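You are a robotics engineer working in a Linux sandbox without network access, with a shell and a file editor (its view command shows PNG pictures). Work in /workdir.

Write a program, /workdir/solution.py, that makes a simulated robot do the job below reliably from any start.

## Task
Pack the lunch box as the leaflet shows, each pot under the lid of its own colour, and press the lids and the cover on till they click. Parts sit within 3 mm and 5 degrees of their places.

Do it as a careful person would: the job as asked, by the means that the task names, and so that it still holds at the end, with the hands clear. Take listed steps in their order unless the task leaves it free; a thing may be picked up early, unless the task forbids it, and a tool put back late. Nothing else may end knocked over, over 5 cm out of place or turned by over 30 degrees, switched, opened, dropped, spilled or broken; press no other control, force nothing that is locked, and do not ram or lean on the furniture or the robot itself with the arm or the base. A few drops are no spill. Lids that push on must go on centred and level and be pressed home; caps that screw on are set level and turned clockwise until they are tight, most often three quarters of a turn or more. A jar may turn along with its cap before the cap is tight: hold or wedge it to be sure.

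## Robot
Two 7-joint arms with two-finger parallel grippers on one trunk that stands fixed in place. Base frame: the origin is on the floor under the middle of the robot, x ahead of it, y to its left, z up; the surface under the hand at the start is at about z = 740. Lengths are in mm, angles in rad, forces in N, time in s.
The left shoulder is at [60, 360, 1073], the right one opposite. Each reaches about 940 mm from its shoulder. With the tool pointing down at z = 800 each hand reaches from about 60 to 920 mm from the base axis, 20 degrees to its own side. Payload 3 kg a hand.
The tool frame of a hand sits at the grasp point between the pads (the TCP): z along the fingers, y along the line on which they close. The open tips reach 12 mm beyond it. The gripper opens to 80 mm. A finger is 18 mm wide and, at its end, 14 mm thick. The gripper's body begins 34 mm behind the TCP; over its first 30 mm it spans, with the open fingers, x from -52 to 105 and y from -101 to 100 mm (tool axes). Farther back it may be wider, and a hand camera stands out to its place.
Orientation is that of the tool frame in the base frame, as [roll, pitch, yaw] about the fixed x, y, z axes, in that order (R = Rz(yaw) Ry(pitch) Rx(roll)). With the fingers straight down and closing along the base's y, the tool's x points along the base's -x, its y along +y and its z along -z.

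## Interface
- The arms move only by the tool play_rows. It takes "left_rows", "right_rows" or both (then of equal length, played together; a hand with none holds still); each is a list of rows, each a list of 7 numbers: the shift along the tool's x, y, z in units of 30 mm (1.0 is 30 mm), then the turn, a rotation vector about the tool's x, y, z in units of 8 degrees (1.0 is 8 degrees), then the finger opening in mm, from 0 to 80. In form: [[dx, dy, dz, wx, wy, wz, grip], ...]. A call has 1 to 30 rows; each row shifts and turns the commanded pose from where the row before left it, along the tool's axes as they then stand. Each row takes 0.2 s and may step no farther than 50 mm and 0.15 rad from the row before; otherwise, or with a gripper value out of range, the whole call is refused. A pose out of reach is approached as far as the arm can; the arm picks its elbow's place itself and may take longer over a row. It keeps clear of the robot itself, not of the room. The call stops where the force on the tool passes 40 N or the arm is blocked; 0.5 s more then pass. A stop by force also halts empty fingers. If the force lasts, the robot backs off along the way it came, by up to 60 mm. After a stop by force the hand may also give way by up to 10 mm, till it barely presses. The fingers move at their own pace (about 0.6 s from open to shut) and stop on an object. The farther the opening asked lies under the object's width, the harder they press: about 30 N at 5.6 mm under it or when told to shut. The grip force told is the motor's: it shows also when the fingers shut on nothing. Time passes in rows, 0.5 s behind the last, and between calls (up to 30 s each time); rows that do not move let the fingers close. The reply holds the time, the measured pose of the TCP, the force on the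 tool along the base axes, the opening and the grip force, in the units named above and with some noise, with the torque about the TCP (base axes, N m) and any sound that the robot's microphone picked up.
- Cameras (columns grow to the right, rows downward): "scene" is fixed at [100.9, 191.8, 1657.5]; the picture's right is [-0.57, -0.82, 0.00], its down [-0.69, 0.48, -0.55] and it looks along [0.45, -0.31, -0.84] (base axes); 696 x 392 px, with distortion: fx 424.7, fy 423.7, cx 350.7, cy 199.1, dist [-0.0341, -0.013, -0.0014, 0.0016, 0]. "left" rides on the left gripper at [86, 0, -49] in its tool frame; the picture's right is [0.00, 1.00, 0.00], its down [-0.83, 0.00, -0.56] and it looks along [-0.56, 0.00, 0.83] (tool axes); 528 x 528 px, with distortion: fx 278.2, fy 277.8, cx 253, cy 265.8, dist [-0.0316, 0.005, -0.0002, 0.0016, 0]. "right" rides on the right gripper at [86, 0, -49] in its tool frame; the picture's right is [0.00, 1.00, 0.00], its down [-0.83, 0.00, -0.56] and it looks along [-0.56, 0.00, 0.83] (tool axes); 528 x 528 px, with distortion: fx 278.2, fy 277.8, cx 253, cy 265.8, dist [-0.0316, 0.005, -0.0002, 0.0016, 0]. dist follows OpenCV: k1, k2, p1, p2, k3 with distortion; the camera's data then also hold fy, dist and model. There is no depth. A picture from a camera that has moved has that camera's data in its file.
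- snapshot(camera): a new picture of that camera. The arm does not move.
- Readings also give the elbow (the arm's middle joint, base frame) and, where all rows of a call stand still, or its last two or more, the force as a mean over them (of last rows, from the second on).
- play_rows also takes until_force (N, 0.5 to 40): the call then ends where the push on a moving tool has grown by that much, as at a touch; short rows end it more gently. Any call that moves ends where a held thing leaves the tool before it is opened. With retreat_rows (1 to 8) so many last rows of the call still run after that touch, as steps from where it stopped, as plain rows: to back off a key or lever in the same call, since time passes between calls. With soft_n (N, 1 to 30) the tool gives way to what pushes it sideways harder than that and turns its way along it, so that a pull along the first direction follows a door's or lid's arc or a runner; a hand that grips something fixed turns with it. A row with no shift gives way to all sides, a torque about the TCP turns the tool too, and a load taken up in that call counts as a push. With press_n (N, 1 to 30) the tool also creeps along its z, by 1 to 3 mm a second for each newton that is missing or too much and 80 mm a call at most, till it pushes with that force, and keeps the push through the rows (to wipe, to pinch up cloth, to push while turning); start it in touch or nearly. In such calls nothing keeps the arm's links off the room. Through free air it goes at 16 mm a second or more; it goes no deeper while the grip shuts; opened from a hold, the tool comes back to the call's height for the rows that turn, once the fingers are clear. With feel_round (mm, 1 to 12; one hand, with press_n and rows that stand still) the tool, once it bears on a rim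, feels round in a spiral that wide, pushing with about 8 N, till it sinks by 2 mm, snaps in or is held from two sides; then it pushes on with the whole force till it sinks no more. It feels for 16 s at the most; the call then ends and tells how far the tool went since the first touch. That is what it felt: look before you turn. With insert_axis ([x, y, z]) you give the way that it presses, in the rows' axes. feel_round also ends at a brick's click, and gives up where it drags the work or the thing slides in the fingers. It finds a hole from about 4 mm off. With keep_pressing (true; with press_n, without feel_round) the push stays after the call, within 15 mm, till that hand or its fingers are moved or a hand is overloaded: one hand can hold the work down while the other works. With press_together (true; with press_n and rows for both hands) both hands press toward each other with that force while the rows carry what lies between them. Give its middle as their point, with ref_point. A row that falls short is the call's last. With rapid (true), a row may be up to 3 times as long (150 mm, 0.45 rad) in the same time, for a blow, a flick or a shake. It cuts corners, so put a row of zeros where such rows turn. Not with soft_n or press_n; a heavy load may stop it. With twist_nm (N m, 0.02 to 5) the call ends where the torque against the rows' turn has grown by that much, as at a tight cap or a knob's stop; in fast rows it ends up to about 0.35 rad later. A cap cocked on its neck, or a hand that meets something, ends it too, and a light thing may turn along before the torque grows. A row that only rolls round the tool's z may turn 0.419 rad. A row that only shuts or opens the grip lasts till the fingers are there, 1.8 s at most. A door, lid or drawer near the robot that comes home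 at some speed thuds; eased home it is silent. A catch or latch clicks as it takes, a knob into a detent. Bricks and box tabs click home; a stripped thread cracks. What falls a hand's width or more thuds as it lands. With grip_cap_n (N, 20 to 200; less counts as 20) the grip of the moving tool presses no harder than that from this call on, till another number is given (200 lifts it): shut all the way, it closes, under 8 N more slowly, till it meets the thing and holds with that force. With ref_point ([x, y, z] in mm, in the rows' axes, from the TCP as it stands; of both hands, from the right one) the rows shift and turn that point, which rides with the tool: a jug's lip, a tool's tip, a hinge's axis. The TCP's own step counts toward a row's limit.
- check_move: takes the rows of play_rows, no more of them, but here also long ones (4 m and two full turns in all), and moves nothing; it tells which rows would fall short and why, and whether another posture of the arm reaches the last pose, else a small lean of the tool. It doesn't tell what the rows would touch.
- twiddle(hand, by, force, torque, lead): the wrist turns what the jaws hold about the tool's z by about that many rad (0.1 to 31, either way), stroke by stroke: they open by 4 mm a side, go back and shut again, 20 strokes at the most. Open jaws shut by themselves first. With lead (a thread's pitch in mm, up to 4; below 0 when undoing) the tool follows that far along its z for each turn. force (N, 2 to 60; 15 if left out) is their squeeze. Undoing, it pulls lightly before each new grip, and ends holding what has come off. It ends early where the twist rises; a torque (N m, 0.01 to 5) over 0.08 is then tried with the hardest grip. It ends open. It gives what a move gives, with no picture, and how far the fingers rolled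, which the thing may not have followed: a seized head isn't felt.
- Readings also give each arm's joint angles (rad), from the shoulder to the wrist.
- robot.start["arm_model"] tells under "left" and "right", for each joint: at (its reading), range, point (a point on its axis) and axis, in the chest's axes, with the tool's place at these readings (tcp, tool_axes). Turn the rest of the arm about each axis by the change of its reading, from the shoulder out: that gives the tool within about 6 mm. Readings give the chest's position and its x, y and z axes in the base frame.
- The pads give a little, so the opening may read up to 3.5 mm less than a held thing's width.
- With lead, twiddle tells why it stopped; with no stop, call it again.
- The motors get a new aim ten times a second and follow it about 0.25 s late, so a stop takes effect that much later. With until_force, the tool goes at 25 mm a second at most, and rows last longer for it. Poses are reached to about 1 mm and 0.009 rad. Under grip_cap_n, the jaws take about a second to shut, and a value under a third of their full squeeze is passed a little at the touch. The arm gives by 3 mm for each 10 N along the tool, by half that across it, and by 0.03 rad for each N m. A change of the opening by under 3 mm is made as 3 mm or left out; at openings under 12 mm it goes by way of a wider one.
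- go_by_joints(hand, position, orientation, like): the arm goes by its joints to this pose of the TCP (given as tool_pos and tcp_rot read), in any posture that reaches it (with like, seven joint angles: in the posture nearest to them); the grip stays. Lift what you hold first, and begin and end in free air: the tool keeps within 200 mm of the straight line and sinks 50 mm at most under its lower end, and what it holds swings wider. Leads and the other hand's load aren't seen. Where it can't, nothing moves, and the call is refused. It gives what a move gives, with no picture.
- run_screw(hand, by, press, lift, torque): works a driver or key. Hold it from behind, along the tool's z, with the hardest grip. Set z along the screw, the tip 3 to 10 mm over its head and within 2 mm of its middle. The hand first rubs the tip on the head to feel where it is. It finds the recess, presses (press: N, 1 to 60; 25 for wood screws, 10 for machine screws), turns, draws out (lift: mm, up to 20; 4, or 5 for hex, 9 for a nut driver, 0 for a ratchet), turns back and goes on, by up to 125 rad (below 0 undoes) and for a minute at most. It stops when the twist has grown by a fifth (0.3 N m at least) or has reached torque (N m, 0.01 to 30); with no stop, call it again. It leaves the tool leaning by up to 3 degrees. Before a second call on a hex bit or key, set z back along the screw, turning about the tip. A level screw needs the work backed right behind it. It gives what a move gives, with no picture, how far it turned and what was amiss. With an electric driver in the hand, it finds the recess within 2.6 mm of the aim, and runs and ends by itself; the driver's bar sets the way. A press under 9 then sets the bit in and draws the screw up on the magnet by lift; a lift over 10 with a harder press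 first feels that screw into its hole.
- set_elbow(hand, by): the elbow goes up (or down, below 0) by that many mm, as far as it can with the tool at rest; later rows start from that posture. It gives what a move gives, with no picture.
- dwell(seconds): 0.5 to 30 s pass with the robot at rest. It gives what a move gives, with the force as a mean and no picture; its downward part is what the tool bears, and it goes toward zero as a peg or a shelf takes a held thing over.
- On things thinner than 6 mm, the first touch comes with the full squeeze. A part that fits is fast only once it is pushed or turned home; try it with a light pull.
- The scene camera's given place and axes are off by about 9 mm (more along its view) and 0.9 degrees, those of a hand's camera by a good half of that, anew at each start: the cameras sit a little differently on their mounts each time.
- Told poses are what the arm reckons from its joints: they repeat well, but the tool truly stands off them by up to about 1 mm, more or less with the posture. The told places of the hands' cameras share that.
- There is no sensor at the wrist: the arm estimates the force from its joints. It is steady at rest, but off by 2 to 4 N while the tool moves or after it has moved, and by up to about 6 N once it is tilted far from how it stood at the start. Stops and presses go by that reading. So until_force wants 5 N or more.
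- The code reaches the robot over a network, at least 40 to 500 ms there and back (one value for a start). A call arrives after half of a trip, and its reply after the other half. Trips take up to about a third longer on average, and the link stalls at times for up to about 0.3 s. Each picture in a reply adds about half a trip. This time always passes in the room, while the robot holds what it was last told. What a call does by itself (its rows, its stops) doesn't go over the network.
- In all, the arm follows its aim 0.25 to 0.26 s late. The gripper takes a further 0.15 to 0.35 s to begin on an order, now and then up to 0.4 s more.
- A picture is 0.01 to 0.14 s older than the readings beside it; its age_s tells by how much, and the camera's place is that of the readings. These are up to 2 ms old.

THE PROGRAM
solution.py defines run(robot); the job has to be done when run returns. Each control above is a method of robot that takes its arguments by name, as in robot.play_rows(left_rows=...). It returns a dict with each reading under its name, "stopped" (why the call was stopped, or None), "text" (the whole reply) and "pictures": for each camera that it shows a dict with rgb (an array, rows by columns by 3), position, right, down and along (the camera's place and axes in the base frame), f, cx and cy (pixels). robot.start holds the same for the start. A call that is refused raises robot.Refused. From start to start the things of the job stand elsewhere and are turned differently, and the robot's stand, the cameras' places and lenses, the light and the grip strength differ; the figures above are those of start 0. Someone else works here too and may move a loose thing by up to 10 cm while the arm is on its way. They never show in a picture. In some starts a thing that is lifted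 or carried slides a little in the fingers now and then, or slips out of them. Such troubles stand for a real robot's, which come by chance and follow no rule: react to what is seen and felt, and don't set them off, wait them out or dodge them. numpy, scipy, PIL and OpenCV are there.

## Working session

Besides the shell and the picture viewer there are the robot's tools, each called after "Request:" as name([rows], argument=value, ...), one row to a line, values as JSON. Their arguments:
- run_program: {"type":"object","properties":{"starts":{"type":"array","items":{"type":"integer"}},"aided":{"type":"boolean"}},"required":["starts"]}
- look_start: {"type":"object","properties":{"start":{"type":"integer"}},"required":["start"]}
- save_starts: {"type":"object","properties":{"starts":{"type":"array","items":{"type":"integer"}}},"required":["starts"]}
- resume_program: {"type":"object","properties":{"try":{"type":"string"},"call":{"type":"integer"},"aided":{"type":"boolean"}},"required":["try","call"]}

Start 0 reads:
t: 0.0
left_tool_pos: [651.2, 211.0, 1020.6]
left_tcp_rot: [-3.141, 0.0, 3.14]
left_force: [0.0, 0.0, 0.0]
left_ft_torque: [0.0, 0.0, 0.0]
left_gripper_width: 80.0
left_gripper_force: 0.0
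left_joint angles: [0.162, 0.232, 0.089, 1.901, -0.024, 1.012, 0.262]
left_elbow: [209.1, 328.0, 1362.3]
right_tool_pos: [440.3, -306.6, 1012.1]
right_tcp_rot: [3.14, 0.0, 3.14]
right_force: [0.0, 0.0, 0.0]
right_ft_torque: [0.0, 0.0, 0.0]
right_gripper_width: 80.0
right_gripper_force: 0.1
right_joint angles: [0.059, -0.426, 0.08, 2.67, 0.044, 0.895, 0.106]
right_elbow: [4.0, -357.0, 1395.1]
chest position: [0.0, -0.0, 1072.9]
chest axes: [[1.0, 0.0, 0.0], [0.0, 1.0, 0.0], [0.0, 0.0, 1.0]]
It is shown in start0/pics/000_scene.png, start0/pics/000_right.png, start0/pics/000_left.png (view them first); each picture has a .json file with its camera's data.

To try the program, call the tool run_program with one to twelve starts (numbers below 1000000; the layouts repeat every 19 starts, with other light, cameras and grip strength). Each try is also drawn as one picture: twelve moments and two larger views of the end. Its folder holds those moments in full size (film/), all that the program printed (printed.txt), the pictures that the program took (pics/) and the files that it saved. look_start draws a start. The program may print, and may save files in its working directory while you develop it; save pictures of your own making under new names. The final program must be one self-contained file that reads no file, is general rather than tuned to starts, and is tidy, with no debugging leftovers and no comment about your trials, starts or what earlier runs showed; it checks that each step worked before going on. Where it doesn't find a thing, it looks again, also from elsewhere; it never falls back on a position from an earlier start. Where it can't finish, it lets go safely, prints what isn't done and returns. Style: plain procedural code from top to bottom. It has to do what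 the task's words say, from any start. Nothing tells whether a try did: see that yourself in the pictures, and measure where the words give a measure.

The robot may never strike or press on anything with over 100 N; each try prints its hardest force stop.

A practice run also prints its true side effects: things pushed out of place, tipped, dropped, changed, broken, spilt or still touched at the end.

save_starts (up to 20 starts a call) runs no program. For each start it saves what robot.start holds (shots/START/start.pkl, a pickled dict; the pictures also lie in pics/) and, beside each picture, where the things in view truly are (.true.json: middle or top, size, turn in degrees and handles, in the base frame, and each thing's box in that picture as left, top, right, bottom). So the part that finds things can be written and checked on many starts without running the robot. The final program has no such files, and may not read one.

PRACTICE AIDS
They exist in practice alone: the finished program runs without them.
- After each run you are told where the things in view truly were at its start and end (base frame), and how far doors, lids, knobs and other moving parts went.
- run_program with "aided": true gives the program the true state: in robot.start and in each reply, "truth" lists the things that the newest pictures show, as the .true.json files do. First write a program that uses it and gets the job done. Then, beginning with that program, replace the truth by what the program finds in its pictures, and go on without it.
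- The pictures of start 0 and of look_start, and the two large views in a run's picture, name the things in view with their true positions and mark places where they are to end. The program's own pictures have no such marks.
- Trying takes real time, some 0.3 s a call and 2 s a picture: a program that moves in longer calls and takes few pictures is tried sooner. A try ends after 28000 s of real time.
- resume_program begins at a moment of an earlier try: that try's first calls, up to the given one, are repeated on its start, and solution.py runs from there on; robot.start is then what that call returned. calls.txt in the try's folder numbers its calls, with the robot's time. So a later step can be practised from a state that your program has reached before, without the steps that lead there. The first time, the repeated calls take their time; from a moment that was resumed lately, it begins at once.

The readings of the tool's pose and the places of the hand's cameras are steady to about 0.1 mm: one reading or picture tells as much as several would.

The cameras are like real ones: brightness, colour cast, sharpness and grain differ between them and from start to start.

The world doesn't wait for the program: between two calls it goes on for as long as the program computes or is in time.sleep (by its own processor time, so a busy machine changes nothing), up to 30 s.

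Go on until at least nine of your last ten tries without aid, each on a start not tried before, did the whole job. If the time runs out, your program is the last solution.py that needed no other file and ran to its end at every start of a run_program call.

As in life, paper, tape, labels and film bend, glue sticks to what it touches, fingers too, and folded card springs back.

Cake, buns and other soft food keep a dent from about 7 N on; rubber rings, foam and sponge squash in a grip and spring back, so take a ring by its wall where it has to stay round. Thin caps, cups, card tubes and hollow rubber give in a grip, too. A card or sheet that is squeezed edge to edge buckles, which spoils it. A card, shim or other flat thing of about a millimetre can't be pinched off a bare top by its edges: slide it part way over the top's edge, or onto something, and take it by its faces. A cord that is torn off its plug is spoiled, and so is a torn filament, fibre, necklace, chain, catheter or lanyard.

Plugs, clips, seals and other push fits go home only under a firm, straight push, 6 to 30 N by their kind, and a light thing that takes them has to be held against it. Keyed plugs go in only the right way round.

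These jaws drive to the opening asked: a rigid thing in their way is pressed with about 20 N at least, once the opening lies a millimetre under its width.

```bash
cd /workdir; ls -laR . | head -50; cat start0/pics/*.json; nproc; free -g; python3 -c "import cv2, numpy, scipy; print(cv2.__version__, numpy.__version__, scipy.__version__)"
```

```text
.:
total 16
drwxr-xr-x  4 agent agent 4096 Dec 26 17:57 .
drwxr-xr-x 22 root  root  4096 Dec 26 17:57 ..
drwxr-xr-x  2 agent agent 4096 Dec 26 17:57 pics
drwxr-xr-x  3 agent agent 4096 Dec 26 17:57 start0

./pics:
total 8
drwxr-xr-x 2 agent agent 4096 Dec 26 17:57 .
drwxr-xr-x 4 agent agent 4096 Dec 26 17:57 ..

./start0:
total 12
drwxr-xr-x 3 agent agent 4096 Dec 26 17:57 .
drwxr-xr-x 4 agent agent 4096 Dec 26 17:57 ..
drwxr-xr-x 2 agent agent 4096 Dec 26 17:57 pics

./start0/pics:
total 1028
drwxr-xr-x 2 agent agent   4096 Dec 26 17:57 .
drwxr-xr-x 3 agent agent   4096 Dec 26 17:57 ..
-rw-r--r-- 1 agent agent    270 Jan  1  1970 000_left.json
-rw-r--r-- 1 agent agent 322283 Jan  1  1970 000_left.png
-rw-r--r-- 1 agent agent    272 Jan  1  1970 000_right.json
-rw-r--r-- 1 agent agent 329271 Jan  1  1970 000_right.png
-rw-r--r-- 1 agent agent    275 Jan  1  1970 000_scene.json
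-rw-r--r-- 1 agent agent 374974 Jan  1  1970 000_scene.png
{"position": [566.1, 211.1, 1069.3], "right": [0.0001, 1.0, -0.0004], "down": [0.828, 0.0001, 0.5607], "along": [0.5607, -0.0004, -0.828], "f": 278.2, "cx": 253.0, "cy": 265.8, "fy": 277.8, "dist": [-0.0316, 0.005, -0.0002, 0.0016, 0], "model": "radial", "age_s": 0.029}{"position": [355.3, -306.6, 1061.0], "right": [0.0009, 1.0, 0.0013], "down": [0.8276, -0.0015, 0.5613], "along": [0.5613, 0.0006, -0.8276], "f": 278.2, "cx": 253.0, "cy": 265.8, "fy": 277.8, "dist": [-0.0316, 0.005, -0.0002, 0.0016, 0], "model": "radial", "age_s": 0.029}{"position": [100.9, 191.8, 1657.5], "right": [-0.5735, -0.8192, 0.0], "down": [-0.6863, 0.4805, -0.546], "along": [0.4473, -0.3132, -0.8378], "f": 424.7, "cx": 350.7, "cy": 199.1, "fy": 423.7, "dist": [-0.0341, -0.013, -0.0014, 0.0016, 0], "model": "radial", "age_s": 0.032}2
               total        used        free      shared  buff/cache   available
Mem:               3           0           3           0           0           3
Swap:              0           0           0
4.12.0 2.3.5 1.16.1
```

View /workdir/start0/pics/000_scene.png

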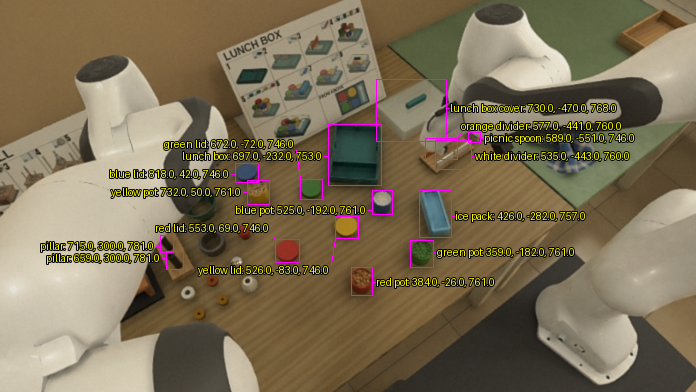

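View /workdir/start0/pics/000_left.png

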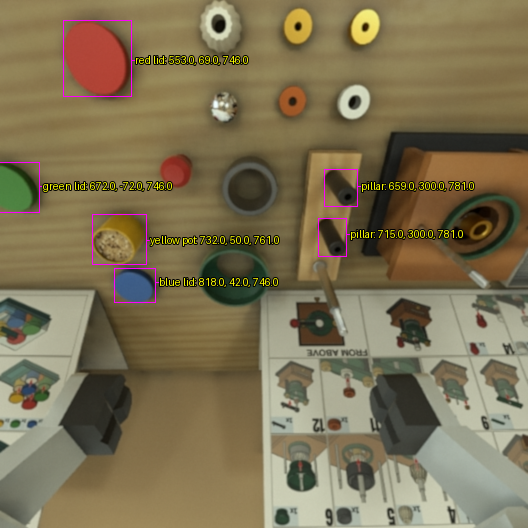

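View /workdir/start0/pics/000_right.png

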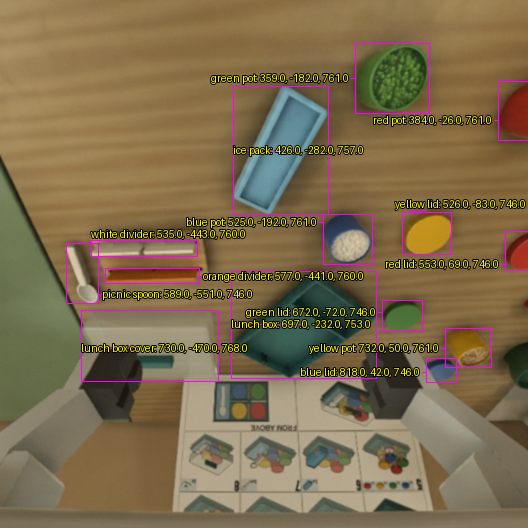

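Request:
save_starts(starts=[0,1,2,3,4,5,6,7,8,9,10,11,12,13,14,15,16,17,18])

```text
shots/0: start.pkl, pics/000_scene.true.json, pics/000_right.true.json, pics/000_left.true.json
shots/1: start.pkl, pics/000_scene.true.json, pics/000_right.true.json, pics/000_left.true.json
shots/2: start.pkl, pics/000_scene.true.json, pics/000_right.true.json, pics/000_left.true.json
shots/3: start.pkl, pics/000_scene.true.json, pics/000_right.true.json, pics/000_left.true.json
shots/4: start.pkl, pics/000_scene.true.json, pics/000_right.true.json, pics/000_left.true.json
shots/5: start.pkl, pics/000_scene.true.json, pics/000_right.true.json, pics/000_left.true.json
shots/6: start.pkl, pics/000_scene.true.json, pics/000_right.true.json, pics/000_left.true.json
shots/7: start.pkl, pics/000_scene.true.json, pics/000_right.true.json, pics/000_left.true.json
shots/8: start.pkl, pics/000_scene.true.json, pics/000_right.true.json, pics/000_left.true.json
shots/9: start.pkl, pics/000_scene.true.json, pics/000_right.true.json, pics/000_left.true.json
shots/10: start.pkl, pics/000_scene.true.json, pics/000_right.true.json, pics/000_left.true.json
shots/11: start.pkl, pics/000_scene.true.json, pics/000_right.true.json, pics/000_left.true.json
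shots/12: start.pkl, pics/000_scene.true.json, pics/000_right.true.json, pics/000_left.true.json
shots/13: start.pkl, pics/000_scene.true.json, pics/000_right.true.json, pics/000_left.true.json
shots/14: start.pkl, pics/000_scene.true.json, pics/000_right.true.json, pics/000_left.true.json
shots/15: start.pkl, pics/000_scene.true.json, pics/000_right.true.json, pics/000_left.true.json
shots/16: start.pkl, pics/000_scene.true.json, pics/000_right.true.json, pics/000_left.true.json
shots/17: start.pkl, pics/000_scene.true.json, pics/000_right.true.json, pics/000_left.true.json
shots/18: start.pkl, pics/000_scene.true.json, pics/000_right.true.json, pics/000_left.true.json
```

```bash
cd /workdir; ls -la shots/0 shots/0/pics; cat shots/0/pics/000_scene.true.json; echo; python3 -c "
import pickle
d=pickle.load(open('shots/0/start.pkl','rb'))
for k,v in d.items():
    if k=='pictures':
        for c,p in v.items(): print(c,{a:(b if a!='rgb' else b.shape) for a,b in p.items()})
    else: print(k, repr(v))
"
```

```text
shots/0:
total 2452
drwxr-xr-x  3 agent agent    4096 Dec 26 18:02 .
drwxr-xr-x 21 agent agent    4096 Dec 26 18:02 ..
drwxr-xr-x  2 agent agent    4096 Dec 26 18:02 pics
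-rw-r--r--  1 agent agent 2496152 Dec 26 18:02 start.pkl

shots/0/pics:
total 1028
drwxr-xr-x 2 agent agent   4096 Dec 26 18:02 .
drwxr-xr-x 3 agent agent   4096 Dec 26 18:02 ..
-rw-r--r-- 1 agent agent    270 Jan  1  1970 000_left.json
-rw-r--r-- 1 agent agent 331209 Jan  1  1970 000_left.png
-rw-r--r-- 1 agent agent   2434 Jan  1  1970 000_left.true.json
-rw-r--r-- 1 agent agent    272 Jan  1  1970 000_right.json
-rw-r--r-- 1 agent agent 321271 Jan  1  1970 000_right.png
-rw-r--r-- 1 agent agent   2664 Jan  1  1970 000_right.true.json
-rw-r--r-- 1 agent agent    275 Jan  1  1970 000_scene.json
-rw-r--r-- 1 agent agent 361015 Jan  1  1970 000_scene.png
-rw-r--r-- 1 agent agent   2728 Jan  1  1970 000_scene.true.json
{"time_s": 0.0, "things": [{"name": "lunch box", "centre": [697.0, -232.0, 753.0], "size": [194.0, 133.0, 26.0], "yaw": 141.0, "tilt": 0, "foot_top_z": [740.0, 766.0], "box": [328, 124, 381, 185]}, {"name": "white divider", "centre": [535.0, -443.0, 760.0], "size": [127.0, 4.0, 32.0], "yaw": -88.0, "tilt": 0, "foot_top_z": [744.0, 776.0], "box": [435, 140, 471, 169]}, {"name": "orange divider", "centre": [577.0, -441.0, 760.0], "size": [119.0, 4.0, 32.0], "yaw": -88.0, "tilt": 0, "foot_top_z": [744.0, 776.0], "box": [425, 138, 457, 159]}, {"name": "red pot", "centre": [384.0, -26.0, 761.0], "size": [49.0, 49.0, 42.0], "yaw": 131.0, "tilt": 0, "foot_top_z": [740.0, 782.0], "box": [351, 267, 372, 295]}, {"name": "yellow pot", "centre": [732.0, 50.0, 761.0], "size": [49.0, 49.0, 42.0], "yaw": -23.0, "tilt": 0, "foot_top_z": [740.0, 782.0], "box": [247, 180, 269, 204]}, {"name": "green pot", "centre": [359.0, -182.0, 761.0], "size": [49.0, 49.0, 42.0], "yaw": 39.0, "tilt": 0, "foot_top_z": [740.0, 782.0], "box": [410, 240, 433, 267]}, {"name": "blue pot", "centre":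 [525.0, -192.0, 761.0], "size": [49.0, 49.0, 42.0], "yaw": 1.0, "tilt": 0, "foot_top_z": [740.0, 782.0], "box": [372, 190, 392, 214]}, {"name": "ice pack", "centre": [426.0, -282.0, 757.0], "size": [47.0, 116.0, 34.0], "yaw": 63.0, "tilt": 0, "foot_top_z": [740.0, 774.0], "box": [419, 190, 451, 237]}, {"name": "picnic spoon", "centre": [589.0, -551.0, 746.0], "size": [29.0, 100.0, 13.0], "yaw": -93.0, "tilt": 0, "foot_top_z": [740.0, 753.0], "box": [468, 132, 480, 142]}, {"name": "red lid", "centre": [553.0, 69.0, 746.0], "size": [56.0, 56.0, 12.0], "yaw": -36.0, "tilt": 0, "foot_top_z": [740.0, 752.0], "box": [275, 239, 299, 262]}, {"name": "yellow lid", "centre": [526.0, -83.0, 746.0], "size": [56.0, 56.0, 12.0], "yaw": -23.0, "tilt": 0, "foot_top_z": [740.0, 752.0], "box": [335, 216, 358, 238]}, {"name": "green lid", "centre": [672.0, -72.0, 746.0], "size": [56.0, 56.0, 12.0], "yaw": -96.0, "tilt": 0, "foot_top_z": [740.0, 752.0], "box": [300, 179, 322, 199]}, {"name": "blue lid", "centre": [818.0, 42.0, 746.0], "size": [56.0, 56.0, 12.0], "yaw": -61.0, "tilt": 0, "foot_top_z": [740.0, 752.0], "box": [235, 163, 258, 182]}, {"name": "lunch box cover", "centre": [730.0, -470.0, 768.0], "size": [194.0, 133.0, 57.0], "yaw": -89.0, "tilt": 0, "foot_top_z": [740.0, 797.0], "box": [376, 79, 446, 141]}, {"name": "pillar", "centre": [659.0, 300.0, 781.0], "size": [18.0, 17.0, 72.0], "yaw": -90.0, "tilt": 0, "foot_top_z": [745.0, 817.0], "box": [166, 251, 183, 269]}, {"name": "pillar", "centre": [715.0, 300.0, 781.0], "size": [18.0, 17.0, 72.0], "yaw": -90.0, "tilt": 0, "foot_top_z": [745.0, 817.0], "box": [160, 235, 173, 252]}]}
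stopped None
text 't: 0.0\nleft_tool_pos: [651.2, 211.0, 1020.6]\nleft_tcp_rot: [-3.141, 0.0, 3.14]\nleft_force: [0.0, 0.0, 0.0]\nleft_ft_torque: [0.0, 0.0, 0.0]\nleft_gripper_width: 80.0\nleft_gripper_force: 0.0\nleft_joint angles: [0.162, 0.232, 0.089, 1.901, -0.024, 1.012, 0.262]\nleft_elbow: [209.1, 328.0, 1362.3]\nright_tool_pos: [440.3, -306.6, 1012.1]\nright_tcp_rot: [3.14, 0.0, 3.14]\nright_force: [0.0, 0.0, 0.0]\nright_ft_torque: [0.0, 0.0, 0.0]\nright_gripper_width: 80.0\nright_gripper_force: 0.1\nright_joint angles: [0.059, -0.426, 0.08, 2.67, 0.044, 0.895, 0.106]\nright_elbow: [4.0, -357.0, 1395.1]\nchest position: [0.0, -0.0, 1072.9]\nchest axes: [[1.0, 0.0, 0.0], [0.0, 1.0, 0.0], [0.0, 0.0, 1.0]]'
t 0.0
left_tool_pos [651.2, 211.0, 1020.6]
left_tcp_rot [-3.141, 0.0, 3.14]
left_force [0.0, 0.0, 0.0]
left_ft_torque [0.0, 0.0, 0.0]
left_gripper_width 80.0
left_gripper_force 0.0
left_joint angles [0.162, 0.232, 0.089, 1.901, -0.024, 1.012, 0.262]
left_elbow [209.1, 328.0, 1362.3]
right_tool_pos [440.3, -306.6, 1012.1]
right_tcp_rot [3.14, 0.0, 3.14]
right_force [0.0, 0.0, 0.0]
right_ft_torque [0.0, 0.0, 0.0]
right_gripper_width 80.0
right_gripper_force 0.1
right_joint angles [0.059, -0.426, 0.08, 2.67, 0.044, 0.895, 0.106]
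right_elbow [4.0, -357.0, 1395.1]
chest position [0.0, -0.0, 1072.9]
chest axes [[1.0, 0.0, 0.0], [0.0, 1.0, 0.0], [0.0, 0.0, 1.0]]
scene {'position': array([ 100.9,  191.8, 1657.5]), 'right': array([-0.5735, -0.8192,  0.    ]), 'down': array([-0.6863,  0.4805, -0.546 ]), 'along': array([ 0.4473, -0.3132, -0.8378]), 'f': 424.7, 'cx': 350.7, 'cy': 199.1, 'fy': 423.7, 'dist': array([-0.0341, -0.013 , -0.0014,  0.0016,  0.    ]), 'model': 'radial', 'age_s': 0.032, 'rgb': (392, 696, 3)}
right {'position': array([ 355.3, -306.6, 1061. ]), 'right': array([9.0e-04, 1.0e+00, 1.3e-03]), 'down': array([ 0.8276, -0.0015,  0.5613]), 'along': array([ 5.613e-01,  6.000e-04, -8.276e-01]), 'f': 278.2, 'cx': 253.0, 'cy': 265.8, 'fy': 277.8, 'dist': array([-0.0316,  0.005 , -0.0002,  0.0016,  0.    ]), 'model': 'radial', 'age_s': 0.029, 'rgb': (528, 528, 3)}
left {'position': array([ 566.1,  211.1, 1069.3]), 'right': array([ 1.e-04,  1.e+00, -4.e-04]), 'down': array([8.280e-01, 1.000e-04, 5.607e-01]), 'along': array([ 5.607e-01, -4.000e-04, -8.280e-01]), 'f': 278.2, 'cx': 253.0, 'cy': 265.8, 'fy': 277.8, 'dist': array([-0.0316,  0.005 , -0.0002,  0.0016,  0.    ]), 'model': 'radial', 'age_s': 0.029, 'rgb': (528, 528, 3)}
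arm_model {'left': {'at': [0.16249, 0.23178, 0.08971, 1.89979, -0.02391, 1.01159, 0.26145], 'range': [[-2.86234, 2.86234], [-1.72788, 1.72788], [-2.86234, 2.86234], [0.10472, 3.03687], [-2.86234, 2.86234], [-0.57596, 3.12414], [-3.64774, 2.07694]], 'point': [[60.0, 360.0, 0.0], [60.0, 360.0, 0.0], [131.6, 348.3, 307.6], [209.3, 328.0, 288.7], [566.4, 234.0, 154.7], [566.4, 234.0, 154.7], [651.3, 211.2, 47.6]], 'axis': [[0.0, 0.0, -1.0], [0.1618, 0.9868, 0.0], [-0.2267, 0.0372, -0.9733], [0.2473, 0.9687, -0.0206], [-0.8183, 0.2202, 0.531], [0.2596, 0.9657, -0.0004], [0.0007, 0.0002, 1.0]], 'slides': [False, False, False, False, False, False, False], 'tcp': [651.2, 211.1, -52.4], 'tool_axes': [[-1.0, 0.0013, 0.0007], [0.0013, 1.0, -0.0002], [-0.0007, -0.0002, -1.0]]}, 'right': {'at': [0.05969, -0.42621, 0.07941, 2.67105, 0.04363, 0.89588, 0.10681], 'range': [[-2.86234, 2.86234], [-1.72788, 1.72788], [-2.86234, 2.86234], [0.10472, 3.03687], [-2.86234, 2.86234], [-0.57596, 3.12414], [-3.64774, 2.07694]], 'point': [[60.0, -360.0, 0.0], [60.0, -360.0, 0.0], [-70.4, -367.8, 287.7], [3.9, -356.8, 321.7], [353.0, -316.3, 146.2], [353.0, -316.3, 146.2], [440.5, -306.9, 39.2]], 'axis': [[0.0, 0.0, 1.0], [-0.0596, 0.9982, 0.0], [-0.4127, -0.0246, 0.9105], [-0.1315, 0.9908, -0.0328], [0.7765, 0.0824, -0.6247], [-0.1045, 0.9945, 0.0013], [0.0001, 0.0013, -1.0]], 'slides': [False, False, False, False, False, False, False], 'tcp': [440.5, -306.8, -60.8], 'tool_axes': [[-1.0, 0.0021, -0.0001], [0.0021, 1.0, 0.0013], [0.0001, 0.0013, -1.0]]}}
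```

```bash
cd /workdir; mkdir -p view; python3 -c "
import cv2, numpy as np
im=cv2.imread('shots/0/pics/000_scene.png')
cv2.imwrite('view/a.png',cv2.resize(im[0:310,200:520],None,fx=4,fy=4,interpolation=cv2.INTER_CUBIC))
im=cv2.imread('shots/0/pics/000_right.png')
cv2.imwrite('view/b.png',cv2.resize(im,None,fx=2.5,fy=2.5,interpolation=cv2.INTER_CUBIC))
for k in range(0,19,6):
    ims=[cv2.imread(f'shots/{i}/pics/000_scene.png') for i in range(k,min(k+6,19))]
    print([i.shape for i in ims])
    while len(ims)<6: ims.append(np.zeros_like(ims[0]))
    cv2.imwrite(f'view/s{k}.png',np.vstack([np.hstack(ims[j:j+2]) for j in (0,2,4)]))
"
```

```text
[(392, 696, 3), (392, 696, 3), (392, 696, 3), (392, 696, 3), (392, 696, 3), (392, 696, 3)]
[(392, 696, 3), (392, 696, 3), (392, 696, 3), (392, 696, 3), (392, 696, 3), (392, 696, 3)]
[(392, 696, 3), (392, 696, 3), (392, 696, 3), (392, 696, 3), (392, 696, 3), (392, 696, 3)]
[(392, 696, 3)]
```

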